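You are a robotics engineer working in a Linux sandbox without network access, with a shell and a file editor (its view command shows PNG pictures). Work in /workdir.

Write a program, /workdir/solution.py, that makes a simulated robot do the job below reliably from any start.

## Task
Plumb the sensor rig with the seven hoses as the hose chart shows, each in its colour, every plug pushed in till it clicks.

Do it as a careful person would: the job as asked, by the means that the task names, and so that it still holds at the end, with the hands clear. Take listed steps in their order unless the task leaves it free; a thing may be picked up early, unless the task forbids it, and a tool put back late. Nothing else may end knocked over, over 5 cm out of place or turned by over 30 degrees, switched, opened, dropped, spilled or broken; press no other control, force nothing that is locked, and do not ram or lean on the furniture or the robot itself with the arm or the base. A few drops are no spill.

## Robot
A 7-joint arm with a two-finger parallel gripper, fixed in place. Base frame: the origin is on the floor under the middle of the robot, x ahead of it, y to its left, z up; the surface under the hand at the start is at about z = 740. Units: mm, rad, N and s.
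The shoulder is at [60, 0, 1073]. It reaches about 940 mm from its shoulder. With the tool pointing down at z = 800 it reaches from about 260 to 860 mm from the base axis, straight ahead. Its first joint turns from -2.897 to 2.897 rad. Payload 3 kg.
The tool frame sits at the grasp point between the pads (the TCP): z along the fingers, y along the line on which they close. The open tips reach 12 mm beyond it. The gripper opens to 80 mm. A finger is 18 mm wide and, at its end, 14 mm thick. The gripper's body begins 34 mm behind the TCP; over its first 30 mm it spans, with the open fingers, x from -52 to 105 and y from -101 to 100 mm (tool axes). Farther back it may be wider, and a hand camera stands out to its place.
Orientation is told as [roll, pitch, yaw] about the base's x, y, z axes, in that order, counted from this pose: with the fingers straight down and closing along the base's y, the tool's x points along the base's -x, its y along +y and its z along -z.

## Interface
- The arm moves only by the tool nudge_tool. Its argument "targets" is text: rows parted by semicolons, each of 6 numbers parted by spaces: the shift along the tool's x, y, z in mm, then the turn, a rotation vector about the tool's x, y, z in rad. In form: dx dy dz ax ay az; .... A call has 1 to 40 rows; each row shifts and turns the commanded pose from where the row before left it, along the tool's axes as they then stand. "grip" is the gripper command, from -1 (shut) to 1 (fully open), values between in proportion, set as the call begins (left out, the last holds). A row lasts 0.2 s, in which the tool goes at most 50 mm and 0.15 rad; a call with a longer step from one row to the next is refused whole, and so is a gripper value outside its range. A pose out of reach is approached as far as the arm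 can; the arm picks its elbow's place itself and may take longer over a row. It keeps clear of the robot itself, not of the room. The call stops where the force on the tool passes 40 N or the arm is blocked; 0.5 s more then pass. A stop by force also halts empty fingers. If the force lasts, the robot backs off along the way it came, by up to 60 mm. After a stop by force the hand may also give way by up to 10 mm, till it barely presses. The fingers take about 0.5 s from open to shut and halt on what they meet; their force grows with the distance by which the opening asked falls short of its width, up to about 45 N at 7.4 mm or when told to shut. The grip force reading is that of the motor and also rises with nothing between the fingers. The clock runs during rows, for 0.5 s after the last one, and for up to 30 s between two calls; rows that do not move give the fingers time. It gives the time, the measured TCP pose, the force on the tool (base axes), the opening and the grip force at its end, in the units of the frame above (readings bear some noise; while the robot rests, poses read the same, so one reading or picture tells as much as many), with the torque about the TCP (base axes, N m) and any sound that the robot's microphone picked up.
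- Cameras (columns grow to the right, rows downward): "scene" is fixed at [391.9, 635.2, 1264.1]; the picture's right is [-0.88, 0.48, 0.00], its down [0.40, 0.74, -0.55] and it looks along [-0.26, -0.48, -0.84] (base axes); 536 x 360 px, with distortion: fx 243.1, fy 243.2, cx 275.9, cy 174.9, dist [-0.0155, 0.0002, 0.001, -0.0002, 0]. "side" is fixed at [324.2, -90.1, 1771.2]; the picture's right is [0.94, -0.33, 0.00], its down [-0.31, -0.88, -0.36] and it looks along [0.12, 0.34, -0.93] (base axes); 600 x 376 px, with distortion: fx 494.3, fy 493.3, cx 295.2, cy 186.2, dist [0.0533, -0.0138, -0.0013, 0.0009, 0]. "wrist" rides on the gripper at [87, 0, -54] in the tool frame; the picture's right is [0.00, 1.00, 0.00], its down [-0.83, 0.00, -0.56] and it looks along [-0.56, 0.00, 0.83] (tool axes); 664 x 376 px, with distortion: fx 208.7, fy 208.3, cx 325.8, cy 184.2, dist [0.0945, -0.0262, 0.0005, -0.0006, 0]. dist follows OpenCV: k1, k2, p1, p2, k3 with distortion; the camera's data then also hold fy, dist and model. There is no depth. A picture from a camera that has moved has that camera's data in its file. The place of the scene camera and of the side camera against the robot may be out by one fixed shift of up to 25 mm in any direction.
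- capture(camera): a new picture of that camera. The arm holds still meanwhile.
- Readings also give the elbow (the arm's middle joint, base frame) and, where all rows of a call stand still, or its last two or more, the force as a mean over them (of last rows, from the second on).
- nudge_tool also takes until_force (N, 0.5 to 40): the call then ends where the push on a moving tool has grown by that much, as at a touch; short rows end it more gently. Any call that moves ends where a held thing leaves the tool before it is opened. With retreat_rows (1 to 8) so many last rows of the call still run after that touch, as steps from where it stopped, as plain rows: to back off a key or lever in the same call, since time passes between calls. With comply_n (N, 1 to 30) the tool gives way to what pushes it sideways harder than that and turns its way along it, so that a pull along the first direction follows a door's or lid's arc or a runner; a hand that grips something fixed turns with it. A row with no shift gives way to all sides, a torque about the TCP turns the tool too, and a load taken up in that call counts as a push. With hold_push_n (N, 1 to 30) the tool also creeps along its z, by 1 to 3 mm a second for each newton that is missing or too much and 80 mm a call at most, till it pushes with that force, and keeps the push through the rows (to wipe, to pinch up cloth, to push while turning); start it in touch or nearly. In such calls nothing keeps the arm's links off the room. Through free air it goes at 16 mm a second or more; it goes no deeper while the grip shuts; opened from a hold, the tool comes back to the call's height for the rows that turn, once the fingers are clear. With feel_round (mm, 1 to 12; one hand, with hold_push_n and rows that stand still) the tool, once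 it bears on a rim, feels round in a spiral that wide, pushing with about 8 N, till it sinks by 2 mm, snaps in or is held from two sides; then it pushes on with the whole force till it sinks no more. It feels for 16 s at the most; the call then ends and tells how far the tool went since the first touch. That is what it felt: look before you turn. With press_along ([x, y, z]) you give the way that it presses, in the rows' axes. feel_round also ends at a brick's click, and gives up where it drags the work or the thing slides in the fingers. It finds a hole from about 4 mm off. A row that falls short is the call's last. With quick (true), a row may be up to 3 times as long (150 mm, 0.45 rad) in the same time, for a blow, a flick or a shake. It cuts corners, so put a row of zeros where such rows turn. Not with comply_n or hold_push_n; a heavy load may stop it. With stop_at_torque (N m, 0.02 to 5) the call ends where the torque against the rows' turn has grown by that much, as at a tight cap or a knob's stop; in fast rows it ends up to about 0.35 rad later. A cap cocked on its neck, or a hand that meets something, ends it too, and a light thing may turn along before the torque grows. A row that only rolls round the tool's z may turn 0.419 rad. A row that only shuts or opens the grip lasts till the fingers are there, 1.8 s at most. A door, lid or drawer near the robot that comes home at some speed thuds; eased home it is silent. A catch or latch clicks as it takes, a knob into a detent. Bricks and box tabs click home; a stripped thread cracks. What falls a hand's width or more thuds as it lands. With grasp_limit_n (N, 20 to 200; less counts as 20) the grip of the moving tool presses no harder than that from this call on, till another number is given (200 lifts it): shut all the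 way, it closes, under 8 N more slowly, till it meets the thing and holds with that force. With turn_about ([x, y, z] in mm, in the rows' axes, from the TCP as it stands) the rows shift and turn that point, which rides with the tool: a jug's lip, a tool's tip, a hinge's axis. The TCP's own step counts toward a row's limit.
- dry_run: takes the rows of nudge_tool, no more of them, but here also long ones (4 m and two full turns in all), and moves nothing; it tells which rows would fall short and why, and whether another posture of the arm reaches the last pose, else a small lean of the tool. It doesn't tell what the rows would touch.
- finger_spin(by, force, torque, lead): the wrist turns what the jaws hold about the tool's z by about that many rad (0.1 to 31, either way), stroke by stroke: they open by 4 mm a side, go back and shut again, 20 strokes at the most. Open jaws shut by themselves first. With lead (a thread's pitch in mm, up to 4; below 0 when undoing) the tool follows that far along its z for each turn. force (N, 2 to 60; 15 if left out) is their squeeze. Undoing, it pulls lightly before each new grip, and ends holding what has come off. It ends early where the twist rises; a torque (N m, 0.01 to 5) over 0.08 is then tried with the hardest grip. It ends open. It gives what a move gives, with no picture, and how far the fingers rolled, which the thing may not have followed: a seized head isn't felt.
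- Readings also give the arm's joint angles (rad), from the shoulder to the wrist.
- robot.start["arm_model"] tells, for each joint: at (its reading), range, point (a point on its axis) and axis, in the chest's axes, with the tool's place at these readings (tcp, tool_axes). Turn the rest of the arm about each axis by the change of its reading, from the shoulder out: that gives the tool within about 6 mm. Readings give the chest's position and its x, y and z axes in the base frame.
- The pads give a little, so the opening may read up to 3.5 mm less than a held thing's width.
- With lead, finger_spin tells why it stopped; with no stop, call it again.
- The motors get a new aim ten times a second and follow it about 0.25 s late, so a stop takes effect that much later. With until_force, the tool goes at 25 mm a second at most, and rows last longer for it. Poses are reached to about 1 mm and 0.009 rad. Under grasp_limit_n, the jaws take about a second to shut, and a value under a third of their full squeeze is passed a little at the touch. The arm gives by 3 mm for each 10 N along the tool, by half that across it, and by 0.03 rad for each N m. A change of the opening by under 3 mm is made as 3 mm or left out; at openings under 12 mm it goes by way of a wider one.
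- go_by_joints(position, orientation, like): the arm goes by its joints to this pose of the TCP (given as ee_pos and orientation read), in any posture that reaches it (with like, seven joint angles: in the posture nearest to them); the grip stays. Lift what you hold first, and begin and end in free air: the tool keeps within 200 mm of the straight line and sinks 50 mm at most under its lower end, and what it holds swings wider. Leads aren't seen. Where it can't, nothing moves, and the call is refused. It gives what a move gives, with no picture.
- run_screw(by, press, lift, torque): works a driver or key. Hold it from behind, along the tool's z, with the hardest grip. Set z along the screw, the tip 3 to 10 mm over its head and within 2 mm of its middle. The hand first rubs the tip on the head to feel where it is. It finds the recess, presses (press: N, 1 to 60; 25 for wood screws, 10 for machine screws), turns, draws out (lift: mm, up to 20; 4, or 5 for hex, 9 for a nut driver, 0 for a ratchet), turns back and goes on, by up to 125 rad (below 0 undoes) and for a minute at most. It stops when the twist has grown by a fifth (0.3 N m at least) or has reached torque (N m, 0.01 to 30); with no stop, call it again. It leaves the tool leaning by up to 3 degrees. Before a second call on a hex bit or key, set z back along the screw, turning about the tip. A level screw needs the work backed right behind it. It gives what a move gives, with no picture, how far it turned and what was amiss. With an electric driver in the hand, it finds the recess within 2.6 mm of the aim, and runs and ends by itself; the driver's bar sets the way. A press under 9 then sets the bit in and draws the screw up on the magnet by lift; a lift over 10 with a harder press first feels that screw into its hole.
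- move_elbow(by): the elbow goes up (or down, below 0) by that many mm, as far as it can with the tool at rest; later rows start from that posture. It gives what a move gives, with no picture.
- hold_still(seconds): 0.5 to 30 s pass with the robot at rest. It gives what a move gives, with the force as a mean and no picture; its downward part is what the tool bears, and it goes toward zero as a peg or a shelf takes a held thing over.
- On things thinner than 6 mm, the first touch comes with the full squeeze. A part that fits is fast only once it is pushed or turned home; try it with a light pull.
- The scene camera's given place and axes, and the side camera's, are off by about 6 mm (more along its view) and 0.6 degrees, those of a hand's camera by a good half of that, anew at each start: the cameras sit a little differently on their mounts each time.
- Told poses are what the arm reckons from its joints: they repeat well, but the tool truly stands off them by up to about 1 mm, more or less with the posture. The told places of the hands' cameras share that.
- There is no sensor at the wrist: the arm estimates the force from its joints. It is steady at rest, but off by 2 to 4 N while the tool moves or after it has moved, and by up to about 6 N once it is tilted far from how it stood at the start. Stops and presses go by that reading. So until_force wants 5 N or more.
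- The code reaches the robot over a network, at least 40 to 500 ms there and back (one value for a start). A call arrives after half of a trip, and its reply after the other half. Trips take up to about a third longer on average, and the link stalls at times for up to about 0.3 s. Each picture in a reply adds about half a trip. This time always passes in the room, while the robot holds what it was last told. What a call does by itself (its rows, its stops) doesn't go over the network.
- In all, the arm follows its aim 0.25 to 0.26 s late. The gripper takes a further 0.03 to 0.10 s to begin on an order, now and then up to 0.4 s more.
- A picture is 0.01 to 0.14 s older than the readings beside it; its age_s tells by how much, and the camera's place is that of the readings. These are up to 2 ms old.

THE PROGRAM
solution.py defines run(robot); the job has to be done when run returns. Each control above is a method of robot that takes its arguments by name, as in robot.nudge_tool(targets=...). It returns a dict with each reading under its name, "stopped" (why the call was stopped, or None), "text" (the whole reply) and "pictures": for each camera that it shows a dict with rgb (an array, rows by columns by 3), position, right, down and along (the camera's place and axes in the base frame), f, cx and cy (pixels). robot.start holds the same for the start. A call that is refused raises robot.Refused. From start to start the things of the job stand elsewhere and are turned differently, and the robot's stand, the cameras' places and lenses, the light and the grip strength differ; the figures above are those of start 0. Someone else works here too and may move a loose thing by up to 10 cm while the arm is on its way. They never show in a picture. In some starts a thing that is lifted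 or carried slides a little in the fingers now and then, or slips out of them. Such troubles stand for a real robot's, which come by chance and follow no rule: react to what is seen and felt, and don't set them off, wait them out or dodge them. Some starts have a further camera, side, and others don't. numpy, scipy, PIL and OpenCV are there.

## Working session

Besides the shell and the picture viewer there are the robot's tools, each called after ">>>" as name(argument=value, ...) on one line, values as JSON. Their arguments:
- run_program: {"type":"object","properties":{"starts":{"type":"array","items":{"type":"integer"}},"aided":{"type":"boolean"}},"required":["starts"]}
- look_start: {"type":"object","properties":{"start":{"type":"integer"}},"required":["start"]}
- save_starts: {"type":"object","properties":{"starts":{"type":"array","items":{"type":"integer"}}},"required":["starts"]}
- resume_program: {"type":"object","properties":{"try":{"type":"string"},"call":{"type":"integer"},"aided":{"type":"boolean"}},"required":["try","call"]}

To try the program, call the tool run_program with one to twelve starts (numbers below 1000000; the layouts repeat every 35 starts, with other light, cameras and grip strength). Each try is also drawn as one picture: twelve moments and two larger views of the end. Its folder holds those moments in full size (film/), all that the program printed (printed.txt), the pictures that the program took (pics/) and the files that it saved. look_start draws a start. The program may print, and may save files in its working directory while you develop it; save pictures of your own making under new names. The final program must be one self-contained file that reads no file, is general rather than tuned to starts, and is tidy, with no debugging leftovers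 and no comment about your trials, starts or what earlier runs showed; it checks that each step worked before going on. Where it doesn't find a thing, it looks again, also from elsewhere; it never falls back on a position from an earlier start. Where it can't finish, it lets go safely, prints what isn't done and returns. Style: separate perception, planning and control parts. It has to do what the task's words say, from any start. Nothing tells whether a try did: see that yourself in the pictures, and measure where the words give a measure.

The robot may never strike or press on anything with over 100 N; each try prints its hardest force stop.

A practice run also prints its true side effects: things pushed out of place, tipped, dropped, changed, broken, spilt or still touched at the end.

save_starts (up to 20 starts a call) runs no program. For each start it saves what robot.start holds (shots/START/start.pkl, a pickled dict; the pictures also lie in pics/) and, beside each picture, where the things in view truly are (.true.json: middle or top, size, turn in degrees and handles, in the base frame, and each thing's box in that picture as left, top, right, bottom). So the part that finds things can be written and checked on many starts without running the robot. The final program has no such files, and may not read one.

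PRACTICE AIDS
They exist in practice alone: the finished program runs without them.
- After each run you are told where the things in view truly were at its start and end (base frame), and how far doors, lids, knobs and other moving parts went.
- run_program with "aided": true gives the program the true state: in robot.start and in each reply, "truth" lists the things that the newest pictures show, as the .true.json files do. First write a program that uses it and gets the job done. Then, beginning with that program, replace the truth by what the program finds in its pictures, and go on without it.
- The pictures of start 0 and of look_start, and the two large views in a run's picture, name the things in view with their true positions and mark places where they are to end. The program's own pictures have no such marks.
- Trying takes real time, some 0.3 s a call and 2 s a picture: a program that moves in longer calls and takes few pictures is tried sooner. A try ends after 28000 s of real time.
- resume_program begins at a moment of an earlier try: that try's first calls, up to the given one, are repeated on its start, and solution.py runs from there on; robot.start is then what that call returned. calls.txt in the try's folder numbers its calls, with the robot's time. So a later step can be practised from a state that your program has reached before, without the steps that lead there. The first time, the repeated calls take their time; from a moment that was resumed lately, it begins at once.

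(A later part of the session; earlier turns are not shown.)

View /workdir/view/a.png

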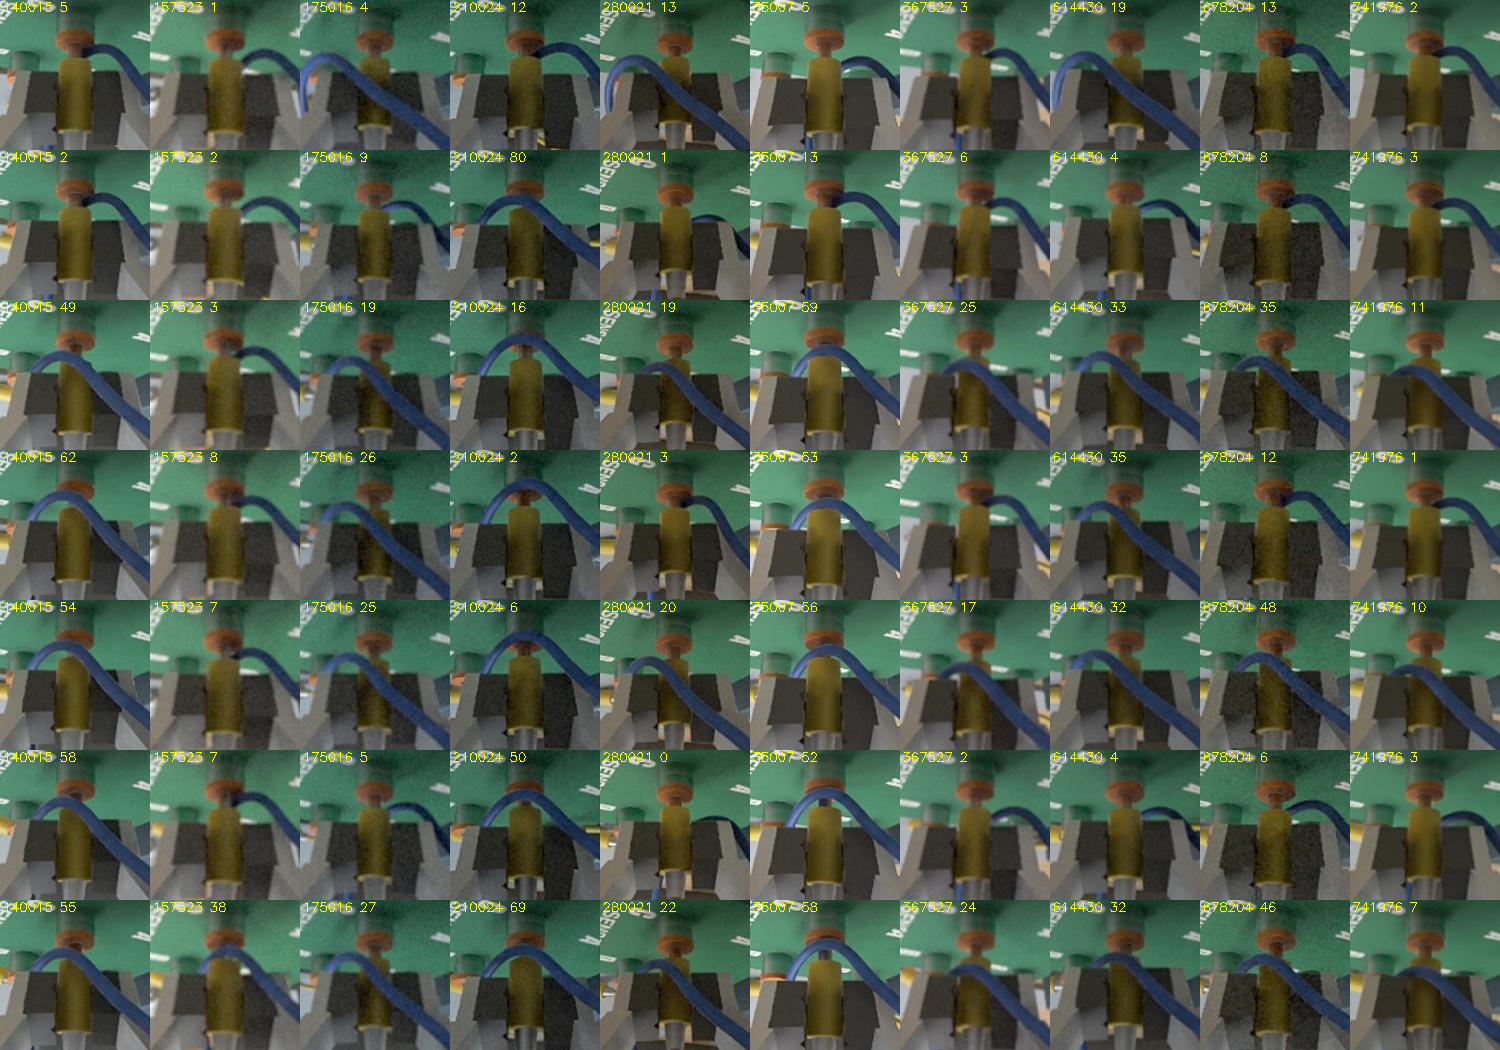

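```bash
cd /workdir && ls && wc -l src/*.py src_038/*.py && cmp solution.py src_038/solution_clean.py && echo same && cat src/a_head.py src/c_plan.py
```

```text
__pycache__
dev
pics
runs
shots
solution.py
src
src_016
src_019
src_025
src_026
src_030
src_032
src_033
src_036
src_038
start0
view
   204 src/a_head.py
   384 src/b_see.py
   362 src/c_plan.py
   194 src/d_arm.py
   662 src/e_job.py
    29 src/x_collect.py
    17 src/x_exp.py
   146 src/x_log.py
    11 src/x_probe.py
    35 src/x_resume.py
   204 src_038/a_head.py
   376 src_038/b_see.py
   347 src_038/c_plan.py
   194 src_038/d_arm.py
   643 src_038/e_job.py
  1764 src_038/solution_clean.py
    29 src_038/x_collect.py
   140 src_038/x_log.py
    11 src_038/x_probe.py
    35 src_038/x_resume.py
  5787 total
same
"""Plumb the sensor rig with the seven hoses of the hose chart.

A lying plug is taken by its barrel with the hand leaning back over the hose. At its port the
slanted tip is pressed against the side of the port's post, which turns the plug upright between
the pads; then it is lifted into the hole and pushed home. The far end of the hose is laid out on
a free spot beside the rig, from where it is plugged in the same way.

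Units are mm, rad and N, in the robot's base frame unless a name says otherwise.
"""
import itertools
from dataclasses import dataclass, replace

import cv2
import numpy as np
from scipy.optimize import brentq, least_squares, minimize
from scipy.spatial import ConvexHull
from scipy.spatial.transform import Rotation

# ======================================================================================
# The job and the shapes of its parts
# ======================================================================================

CHART = (("white", "FG"), ("white", "HV"), ("blue", "4A"), ("yellow", "2C"),
         ("red", "1B"), ("green", "3D"), ("white", "PE"))

# The rig's frame: x to its back, y to its left, z up, with the origin on the bench under port V.
PORTS = {"1": (32, 38, 55), "2": (32, -38, 55), "3": (-32, 38, 55), "4": (-32, -38, 55),
         "V": (0, 0, 55), "A": (28, -119.3, 45), "B": (28, -175.4, 45),
         "C": (-30, -119.3, 45), "D": (-30, -175.4, 45), "P": (107.6, 46, 69),
         "E": (107.6, -26, 59), "F": (107.6, -74, 59), "G": (107.6, -136.2, 59),
         "H": (107.6, -184.3, 59)}
# Boxes of the rig as x from, x to, y from, y to, top.
BLOCKS = ((-81, 140, -217, 106, 12), (-65, 54, -62, 62, 40), (-65, 51, -200, -94, 30),
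          (70, 127, -205, -115, 44), (70, 127, -93, -7, 44), (69, 128, 16, 92, 54),
          (-21, 5, 62, 106, 41))
POST_RADIUS = 7.6
BENCH_Z = 740.0
MAT = 8.0

# A plug is measured from the middle of its coloured barrel; its tip ends in a ball.
BARREL_RADIUS, BARREL_HALF, TIP, BALL = 6.5, 12.0, 22.0, 2.6
# The edges of one half of a plug seen from its side, from (along, across) to (along, across).
PLUG_EDGES = np.array([[(21.8, 0), (21, 1.7)], [(19, 2.6), (13.5, 2.6)], [(12.4, 0), (12.4, 2)],
                       [(12.4, 3.8), (12.2, 5.6)], [(11, 6.5), (4, 6.5)], [(3, 6.5), (-11, 6.5)],
                       [(-12.2, 5.8), (-12.4, 4.5)], [(-12.4, 3), (-12.4, 0)], [(-13.5, 3.9), (-19, 3)],
                       [(-20.2, 2), (-20.2, 0)]])

UP = np.array([0.0, 0.0, 1.0])
deg = np.radians


# ======================================================================================
# Geometry
# ======================================================================================

def unit(vector):
    return np.asarray(vector, float) / np.linalg.norm(vector)


def level(heading):
    """The level unit vector with this heading."""
    return np.array([np.cos(heading), np.sin(heading), 0.0])


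def heading_of(vector):
    return np.arctan2(vector[1], vector[0])


def wrap(angle):
    return (angle + np.pi) % (2 * np.pi) - np.pi


def tool_axes(heading, tilt):
    """The tool's axes with the camera's side towards `heading` and lowered by `tilt`."""
    ahead = level(heading)
    x = ahead * np.cos(tilt) - UP * np.sin(tilt)
    z = -UP * np.cos(tilt) - ahead * np.sin(tilt)
    return np.column_stack([x, np.cross(z, x), z])


@dataclass
class Pose:
    """A pose of the tool whose fingers close along a level line."""
    position: np.ndarray
    heading: float
    tilt: float

    @property
    def axes(self):
        return tool_axes(self.heading, self.tilt)

    def to_base(self, points):
        return points @ self.axes.T + self.position

    def to_tool(self, points):
        return (points - self.position) @ self.axes

    def shifted(self, shift):
        return replace(self, position=self.position + shift)

    def at_height(self, z):
        return self.shifted(UP * (z - self.position[2]))

    @staticmethod
    def placing(point_in_tool, point, heading, tilt):
        """The pose that brings a point of the tool to a point of the room."""
        return Pose(point - tool_axes(heading, tilt) @ point_in_tool, heading, tilt)


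@dataclass
class Rig:
    origin: np.ndarray
    yaw: float

    @property
    def axes(self):
        return Rotation.from_euler("z", self.yaw).as_matrix()

    def to_base(self, points):
        return np.asarray(points, float) @ self.axes.T + self.origin

    def to_rig(self, points):
        return (np.asarray(points, float) - self.origin) @ self.axes

    def port(self, name):
        return self.to_base(PORTS[name])

    def floor(self, points):
        """The height of the bench or of the rig's blocks under points."""
        x, y, _ = np.moveaxis(self.to_rig(points), -1, 0)
        tops = [top * ((x > x0) & (x < x1) & (y > y0) & (y < y1)) for x0, x1, y0, y1, top in BLOCKS]
        return self.origin[2] + np.max(tops, axis=0)


@dataclass(eq=False)
class Plug:
    """The middle of a plug's barrel and the direction of its tip."""
    centre: np.ndarray
    axis: np.ndarray


def apart(plug, others, distance):
    return all(np.linalg.norm(plug.centre - other.centre) > distance for other in others)


@dataclass
class Hold:
    """How a plug sits in the hand: the middle of its barrel in the tool's frame, and the angle
    by which the hand leans back over the hose from standing square on the plug."""
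    centre: np.ndarray
    lean: float

    @property
    def axis(self):
        return np.array([np.cos(self.lean), 0.0, np.sin(self.lean)])

    @property
    def ball(self):
        return self.centre + (TIP - BALL) * self.axis

    @property
    def pivot(self):
        """The plug turns about the point where it leaves the pads at their rear edge."""
        return self.centre - self.axis * min(BARREL_HALF, (self.centre[0] + 8) / max(0.05, self.axis[0]))

    @property
    def sound(self):
        """Whether the barrel sticks out far enough to be plugged in, and is still held firmly."""
        return -1.5 < (self.centre - self.pivot) @ self.axis and self.centre @ self.axis < 17

    def turned_to(self, ball):
        """The hold after the plug has turned between the pads till its tip is at this point."""
        way = ball - self.pivot
        turned = Hold(np.zeros(3), np.arctan2(way[2], way[0]))
        return replace(turned, centre=ball - turned.ball)

    def upright(self, tilt):
        """The hold after the plug has been turned to hang straight down from a hand with this tilt."""
        down = np.array([np.sin(tilt), 0.0, np.cos(tilt)])
        return self.turned_to(self.pivot + down * np.linalg.norm(self.ball - self.pivot))


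def prism(profile, y_from, y_to):
    return np.array([(x, y, z) for x, z in profile for y in (y_from, y_to)], float)


def finger_corners(opening):
    """Corner points of the two fingers in the tool's frame."""
    half = opening / 2
    finger = np.vstack([prism([(-9, 12), (9, 12)], half, half + 14), prism([(-11, -34), (11, -34)], half, half + 36)])
    return [finger, finger * [1, -1, 1]]


HAND = (prism([(21, -34), (-21, -34), (32, -95), (-32, -95), (32, -126), (-32, -126)], -102, 102),
        prism([(-52, -45), (-20, -45), (-52, -95), (-20, -95)], -23, 23),
        prism([(97, -47), (77, -61), (90, -80), (110, -66)], -22, 22),
        prism([(90, -63), (93, -72), (28, -92), (30, -101)], -10, 10),
        np.array([55 * level(angle) + [0, 0, z] for angle in deg(np.arange(0, 360, 45)) for z in (-126, -320)]))
PALM_EDGE = np.array([(x, y, z) for x, z in ((22, -33), (22, -45), (-21, -33)) for y in range(-100, 101, 10)], float)
SHOULDER = np.array([60.0, 0.0, 1073.0])
UPPER_ARM, FOREARM, WRIST = 327.0, 393.0, 207.0
WRIST_STOP = deg(135)   # the middle of the angles that the last joint cannot take
CAMERA, CAMERA_LOOKS = np.array([87.0, 0.0, -54.0]), np.array([-0.56, 0.0, 0.83])



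# ======================================================================================
# Planning
# ======================================================================================

OPENING = 27.0          # wide enough for a barrel, narrow enough to pass beside the next one
TRAVEL_Z = 925.0        # above the arches of the plugged hoses
FREE_Z = 975.0          # no plugged hose can be pulled up so far
HANGING_Z = 1080.0      # a held hose hangs free of the bench
CROSSING_Z = 1200.0     # it hangs free of the rig and its hoses
HOSE_REACH = 255.0      # how far the ends of a hose can be drawn apart without pulling on a port
LAY_DISTANCE = 220.0    # from a port to where the far plug of its hose is laid
DRAWN_ROUND = 0.19      # the part of the hand's turn by which that plug is then drawn round the port
FULL_STRETCH = 700.0    # from the shoulder to the wrist
LEAST_LEAN = deg(29)    # of a hold that can be swung upright in a port
HIGH_SIGHT, LOW_SIGHT = 45.0, 19.0   # of a plug's tip over a port while both are looked at
DETOURS = ((35, 25), (5, 50), (45, 0), (35, -25), (5, -50), (-30, 0))   # ahead and left of a port

# What stands around the rig, in its frame: the chart that leans behind it and a bin on its right.
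CHART_FACE = np.array([(160 + 0.36 * z, y, z) for y in range(-330, 221, 15) for z in range(0, 311, 15)])
BIN = level_grid(np.array([120.0, -620.0, 130.0]), 120, 120, 20).reshape(-1, 3)


def ring(centre, radius):
    return np.array([centre + radius * level(angle) for angle in deg(np.arange(0, 360, 45))])


def distance_to_segments(point, segments):
    """The level distance from a point to the nearest of some segments."""
    distances = [np.inf]
    for start, end in segments:
        way, offset = (end - start)[:2], (point - start)[:2]
        distances.append(np.linalg.norm(offset - way * np.clip(offset @ way / (way @ way), 0, 1)))
    return min(distances)


def hose_span(plug):
    """The stretch that a plug and its half of a folded hose take up on a mat."""
    return plug.centre + TIP * plug.axis, plug.centre - 160 * plug.axis


class Obstacles:
    """Points on everything rigid that the hand could meet."""

    def __init__(self, rig, seated, lying, mats):
        tops = [np.stack(np.meshgrid(np.linspace(x0, x1, (x1 - x0) // 8), np.linspace(y0, y1, (y1 - y0) // 8), top), -1)
                for x0, x1, y0, y1, top in BLOCKS]
        beside_mats = mats.outside(rig.to_base(CHART_FACE * [0, 1, 0] + CHART_FACE[0] * [1, 0, 0])) > 130
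        points = [rig.to_base(part.reshape(-1, 3)) for part in tops + [CHART_FACE[beside_mats], BIN]]
        points += [ring(rig.port(name), 8) for name in PORTS]
        points += [ring(rig.port(name) + UP * height, radius)
                   for name in seated for height, radius in ((12, 6.5), (24, 6.5), (33, 3))]
        for plug in lying:
            side = unit(np.cross(plug.axis, UP))
            points.append([plug.centre + along * plug.axis + BARREL_RADIUS * out
                           for along in (-12, -4, 4, 12) for out in (side, UP, -side)])
        self.points = np.concatenate(points)
        self.ground = rig.origin[2] + MAT
        self._planes = {}

    def clearance(self, pose, opening):
        """How far the hand stays from everything; the fingers, which have to go close, get 4 mm extra."""
        if opening not in self._planes:
            self._planes[opening] = [np.unique(ConvexHull(part).equations.round(6), axis=0)
                                     for part in finger_corners(opening) + list(HAND)]
        near = pose.to_tool(self.points[np.linalg.norm(self.points - pose.position, axis=1) < 340])
        gaps = [(near @ planes[:, :3].T + planes[:, 3]).max(axis=1).min(initial=99) for planes in self._planes[opening]]
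        above_ground = pose.to_base(np.concatenate(HAND))[:, 2].min() - self.ground + MAT
        return min(gaps[0] + 4, gaps[1] + 4, above_ground, *gaps[2:])


def crowding(clearance):
    return 3 * max(0.0, 9 - clearance)


def stretch(position, axes):
    """How far the wrist is from the shoulder with the tool at this place."""
    way = position - WRIST * axes[:, 2] - SHOULDER
    along = way @ axes[:, 2]
    return np.hypot(along, np.sqrt(max(0.0, way @ way - along ** 2)) - 88)


def wrist_angle(pose):
    """About where the last joint stands at a pose, with the elbow up."""
    axes = pose.axes
    way = pose.position - WRIST * axes[:, 2] - SHOULDER
    length = np.clip(stretch(pose.position, axes), 100, FOREARM + UPPER_ARM - 5)
    dip = np.arccos((FOREARM ** 2 + length ** 2 - UPPER_ARM ** 2) / (2 * FOREARM * length)) - np.arcsin(unit(way)[2])
    x, y, _ = (level(heading_of(way)) * np.cos(dip) - UP * np.sin(dip)) @ axes
    return WRIST_STOP - np.pi + wrap(np.arctan2(y, -x) - WRIST_STOP + np.pi)


def near_wrist_stop(pose):
    """A cost that grows as a pose nears the angles that the last joint cannot take."""
    margin = abs(np.degrees(wrap(wrist_angle(pose) - WRIST_STOP)))
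    return max(0.0, 35 - margin) + 4 * max(0.0, 24 - margin)


def unwound(pose, wrist=None):
    """A pose's heading, counted so that turning between two of them avoids the wrist's stop."""
    by_wrist = heading_of(pose.position) + np.pi - (wrist_angle(pose) if wrist is None else wrist)
    return by_wrist + wrap(pose.heading - by_wrist)


def overreach(pose):
    """A cost that grows as the arm has to stretch for a pose."""
    length = stretch(pose.position, pose.axes)
    return 0.5 * max(0.0, length - 650) + 5 * max(0.0, length - FULL_STRETCH)


def leaned_into_reach(position, axes):
    """The tool's axes, leaned away from the shoulder as far as it takes to reach a place."""
    if stretch(position, axes) <= FULL_STRETCH + 5:
        return axes
    outward = unit(position - SHOULDER)
    hinge, most = unit(np.cross(axes[:, 2], outward)), max(0.0, np.arccos(axes[:, 2] @ outward) - deg(25))

    def leaned(angle):
        return Rotation.from_rotvec(angle * hinge).as_matrix() @ axes

    def excess(angle):
        return stretch(position, leaned(angle)) - FULL_STRETCH - 5

    return leaned(most if excess(most) > 0 else brentq(excess, 0, most))


def viewing(point, heading, tilt, distance):
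    """The pose from which the hand's camera looks at a point."""
    return Pose.placing(CAMERA + CAMERA_LOOKS * distance, point, heading, tilt)


def lying_hold(lean):
    """The hold on a lying plug, with the fingertips just clear of the ground."""
    axis, down = np.array([np.cos(lean), 0, np.sin(lean)]), np.array([-np.sin(lean), 0, np.cos(lean)])
    depth = 12 * np.cos(lean) + 9 * abs(np.sin(lean)) - BARREL_RADIUS + 1
    return Hold(5 * max(0.0, lean / deg(45)) * axis + depth * down, lean)


def grasp(plug, lean, skew=0.0):
    """The pose that takes a lying plug, and the hold it gives."""
    hold = lying_hold(lean)
    return Pose.placing(hold.centre, plug.centre, heading_of(plug.axis) + skew, -lean - np.arcsin(plug.axis[2])), hold


def ground_gap(plug, pose):
    """How far the fingertips of a grasp are above the ground that the plug rests on."""
    sine, cosine = abs(plug.axis[2]), np.linalg.norm(plug.axis[:2])
    ground = plug.centre[2] - max(BARREL_HALF * sine + BARREL_RADIUS * cosine, (TIP - BALL) * sine + BALL)
    return pose.to_base(finger_corners(OPENING)[0])[:, 2].min() - ground


def plan_grasps(plug, obstacles):
    """The free ways to take a plug as (cost, pose, hold), the best first."""
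    options = []
    for lean, skew in itertools.product((45, 40, 35, 30, 15, 0, -15), (0, 10, -10, 20, -20)):
        pose, hold = grasp(plug, deg(lean), deg(skew))
        clearance = obstacles.clearance(pose, OPENING)
        if clearance > 1 and abs(pose.tilt) < deg(55) and stretch(pose.position, pose.axes) < FULL_STRETCH - 3:
            cost = 45 - lean + 100 * (hold.lean < LEAST_LEAN) + 0.9 * abs(skew) + crowding(clearance + 4)
            options.append((cost + overreach(pose) + 0.2 * near_wrist_stop(pose), pose, hold))
    return sorted(options, key=lambda option: option[0])


def side_looks(pose, obstacles):
    """Poses beside a grasp from which the camera sees whether the plug lies flat, the freest first."""
    left = level(pose.heading + np.pi / 2)
    looks = [pose.shifted(UP * height + left * side * way)
             for height, side in ((70, 110), (120, 130)) for way in (1, -1)]
    room = [min(obstacles.clearance(look, OPENING), 60) - 0.3 * look.position[2] for look in looks]
    return [looks[i] for i in np.argsort(room)[::-1] if obstacles.clearance(looks[i], OPENING) > 15]


def firm_hold(tilt):
    """The hold on a plug that stands upright well inside the pads of a hand with this tilt."""
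    return Hold(np.array([-2.0, 0.0, 11.5]), np.pi / 2 - tilt)


@dataclass
class Insertion:
    """The poses with the slanted tip just short of the port's post, with the plug turned upright
    against the post, with the plug home, and with the plug home in a firm hold."""
    at_post: Pose
    turned: Pose
    home: Pose
    firm: Pose

    @staticmethod
    def into(port, hold, heading, tilt):
        upright = hold.upright(tilt)
        touching = port - (POST_RADIUS + BALL) * level(heading) - 3.5 * UP
        against_riding_up = np.interp(hold.lean, deg([30, 45]), [2.5, 0]) * UP
        return Insertion(Pose.placing(hold.ball, touching - against_riding_up - 4.5 * level(heading), heading, tilt),
                         Pose.placing(upright.ball, touching, heading, tilt),
                         Pose.placing(upright.centre, port + UP * BARREL_HALF, heading, tilt),
                         Pose.placing(firm_hold(tilt).centre, port + UP * BARREL_HALF, heading, tilt))


def insertions(port, hold, obstacles):
    """The free ways to plug into a port as (cost, insertion)."""
    options = []
    for heading, tilt in itertools.product(deg(np.arange(0, 360, 10)), (10, 15, 20, 25, 30)):
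        insertion = Insertion.into(port, hold, heading, deg(tilt))
        clearance = obstacles.clearance(insertion.home, 22.0)
        if clearance > 1 and stretch(insertion.home.position, insertion.home.axes) < FULL_STRETCH - 8:
            clearance = min(clearance, obstacles.clearance(insertion.at_post, 12.0) + 2,
                            obstacles.clearance(insertion.firm, 22.0) + 1)
            if clearance > 1:
                cost = 1.2 * abs(tilt - 21) + crowding(clearance) + near_wrist_stop(insertion.home)
                options.append((cost, insertion))
    return options


def detours(port, hold, facing, obstacles, anchor):
    """Low poses beside a port from which a plug can be brought in under a hose that hangs over it."""
    over, poses = Pose.placing(hold.ball, port + UP * LOW_SIGHT, *facing), []
    for ahead, left in DETOURS:
        aside = ahead * level(facing[0]) + left * level(facing[0] + np.pi / 2)
        pose = over.shifted(aside)
        if (min(obstacles.clearance(over.shifted(part * aside), 12.0) for part in (0.35, 0.7, 1.0)) > 4
                and stretch(pose.position, pose.axes) < FULL_STRETCH - 8
                and (anchor is None or np.linalg.norm(port + aside - anchor) < HOSE_REACH - 30)):
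            poses.append(pose)
    return poses


def off_line(pose, trailing):
    """A cost for how far a hand is turned from having its hose trail behind it towards a heading."""
    return 0.2 * abs(np.degrees(wrap(pose.heading - trailing - np.pi)))


def landing(far_plug):
    """The pose from which the far plug of a hanging hose is lowered to the bench."""
    inward = -far_plug.axis
    return Pose(far_plug.centre - 30 * inward, heading_of(inward), deg(-30)).at_height(HANGING_Z)


def dragging(turn, curl):
    """A cost for how much a turn of the hand drags at the far plug that it has just laid down.

    A hose keeps the curl that it was supplied with; a turn against the curl does little harm.
    """
    turn = np.degrees(turn)
    with_curl = np.maximum(0, turn * curl - 15) if curl else 0.6 * np.maximum(0, abs(turn) - 30)
    return 0.1 * abs(turn) + with_curl + 0.6 * np.maximum(0, abs(turn) - 60)


def over_the_hoses(goal, hold, anchor):
    """The pose above a goal that is as high over the other hoses as the held one allows."""
    if anchor is None:
        return goal.at_height(TRAVEL_Z - 15)
    span = goal.to_base(hold.centre - 25 * hold.axis) - anchor - 34 * UP
    rise = np.sqrt(max(0.0, HOSE_REACH ** 2 - span[:2] @ span[:2])) - span[2]
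    return goal.at_height(np.clip(goal.position[2] + rise, TRAVEL_Z - 15, FREE_Z + 15))


def hemmed_in(plug, obstacles, spare):
    """A cost that grows as a lying plug has less room among the spare hoses and rigid things."""
    spans = [hose_span(other) for other in spare]
    room = min(distance_to_segments(plug.centre + along * plug.axis, spans) for along in (-30, 10, 50))
    steep, shallow = (grasp(plug, deg(lean))[0] for lean in (35, 45))
    return (3 * max(0.0, 50 - room) + 0.2 * max(0.0, 100 - room)
            + crowding(obstacles.clearance(steep.shifted(-10 * plug.axis), OPENING))
            + 0.3 * crowding(obstacles.clearance(shallow, OPENING)))


class Mats:
    """The parts of the two mats that the hoses took up: flat ground to lay plugs on."""

    def __init__(self, rig, plugs):
        self.height = rig.origin[2] + MAT + BARREL_RADIUS
        self.edges = []
        for on_left in (True, False):
            side = [plug for plug in plugs if (rig.to_rig(plug.centre)[1] > 0) == on_left]
            if side:
                behind = -unit(sum(plug.axis * np.sign(plug.axis @ (rig.origin - plug.centre)) for plug in side))
                corners = np.concatenate([ring(plug.centre + way * behind, 10) for plug in side for way in (0, 140)])
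                self.edges.append(ConvexHull(corners[:, :2]).equations)
        if not self.edges:
            raise Trouble("no hoses were found")

    def outside(self, points):
        """How far points lie off the mats."""
        return np.min([(points[..., :2] @ edges[:, :2].T + edges[:, 2]).max(axis=-1) for edges in self.edges], axis=0)

    def cost_of_lying(self, centre, heading, obstacles, spare):
        """How hard it would be to take up a plug that is laid down here, and that plug.

        The hose may spring aside as it is let go, so the places to its left and right count too.
        """
        plug, *sprung = (Plug(np.r_[(centre + 55 * side * level(heading + np.pi / 2))[:2], self.height],
                              level(heading + side * deg(25))) for side in (0, 1, -1))
        cost = 2 * max(0.0, self.outside(centre) + 15)
        if cost < 150:
            steep, shallow = (grasp(plug, deg(lean))[0] for lean in (35, 45))
            cost += hemmed_in(plug, obstacles, spare) + 0.4 * near_wrist_stop(steep) + overreach(shallow)
        if cost > 150:
            return 150 + cost, plug
        return cost + 0.3 * sum(min(150, hemmed_in(other, obstacles, spare)) for other in sprung), plug


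def plan_lay_out(rig, ways_in, taken, curl, mats, obstacles, spare):
    """Choose the port to be plugged first and where the far plug of the hose is laid meanwhile.

    `ways_in` holds the insertions for each of the hose's two ports. Both the spot where the plug lands
    and the one that it is drawn to have to be handy. Gives (cost, port, far plug).
    """
    options, bearings = [], deg(np.arange(0, 360, 3))
    for name, other in itertools.permutations(ways_in):
        port, second = rig.port(name), rig.port(other)
        costs, headings = np.array([(cost, unwound(way.home)) for cost, way in ways_in[name]] or [(500, 0)]).T
        lying, plugs = zip(*[mats.cost_of_lying(port + LAY_DISTANCE * level(bearing), bearing, obstacles, spare)
                             for bearing in bearings])
        for bearing, landed, plug in zip(bearings, lying, plugs):
            line = port + np.outer(np.arange(0, LAY_DISTANCE, 10), level(bearing))
            twist = abs(unwound(Pose(second, heading_of(second - port), 0)) - unwound(Pose(plug.centre, bearing, 0)))
            effort = (40 * np.mean(rig.floor(line) > rig.origin[2]) + 12 * twist
                      + 0.02 * np.linalg.norm(plug.centre - taken.centre))
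            turns = headings - unwound(landing(plug))
            drawn = np.interp(bearing + DRAWN_ROUND * turns, bearings, lying, period=2 * np.pi)
            plugging_in = np.min(costs + dragging(turns, curl) + 0.6 * drawn)
            options.append((0.4 * landed + effort + plugging_in, name, plug))
    return min(options, key=lambda option: option[0])


def plan_set_down(plug, anchor, mats, obstacles, spare, shunned):
    """A handier place for an awkward plug, near where it lay and, if plugged, within its hose's reach.

    Places where it would not stay before are shunned.
    """
    options = []
    for heading in deg(np.arange(0, 360, 10)):
        if anchor is None:
            places = [(plug.centre + distance * level(heading), heading_of(plug.axis) + deg(turn))
                      for distance in (50, 100, 150, 200, 260) for turn in (-90, -45, 0, 45, 90)]
        else:
            places = [(anchor + distance * level(heading), heading) for distance in (180, 200, 220)]
        for centre, facing in places:
            cost, place = mats.cost_of_lying(centre, facing, obstacles, spare)
            effort = 0.05 * np.linalg.norm(place.centre - plug.centre) + 4 * (1 - place.axis @ plug.axis)
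            repeats = sum(np.linalg.norm(place.centre - other.centre) < 40 for other in shunned)
            options.append((cost + effort + 40 * repeats, place))
    return min(options, key=lambda option: option[0])[1]


def facing_rig(plug, rig):
    return plug.axis @ unit(rig.origin - plug.centre)


def has_twin(plug, plugs, rig):
    """Whether a plug still lies as supplied: beside the other end of its hose, facing the rig."""
    return facing_rig(plug, rig) > 0.3 and any(
        other is not plug and other.axis @ plug.axis > 0.85 and np.linalg.norm(other.centre - plug.centre) < 60
        for other in plugs)


def curl_of(plug, plugs):
    """1 or -1 if the other end of a plug's hose lies alongside on its left or right, else 0."""
    for other in plugs:
        if other.axis @ plug.axis > 0.85 and 20 < np.linalg.norm(other.centre - plug.centre) < 45:
            return np.sign(np.cross(plug.axis, other.centre - plug.centre)[2])
    return 0
```

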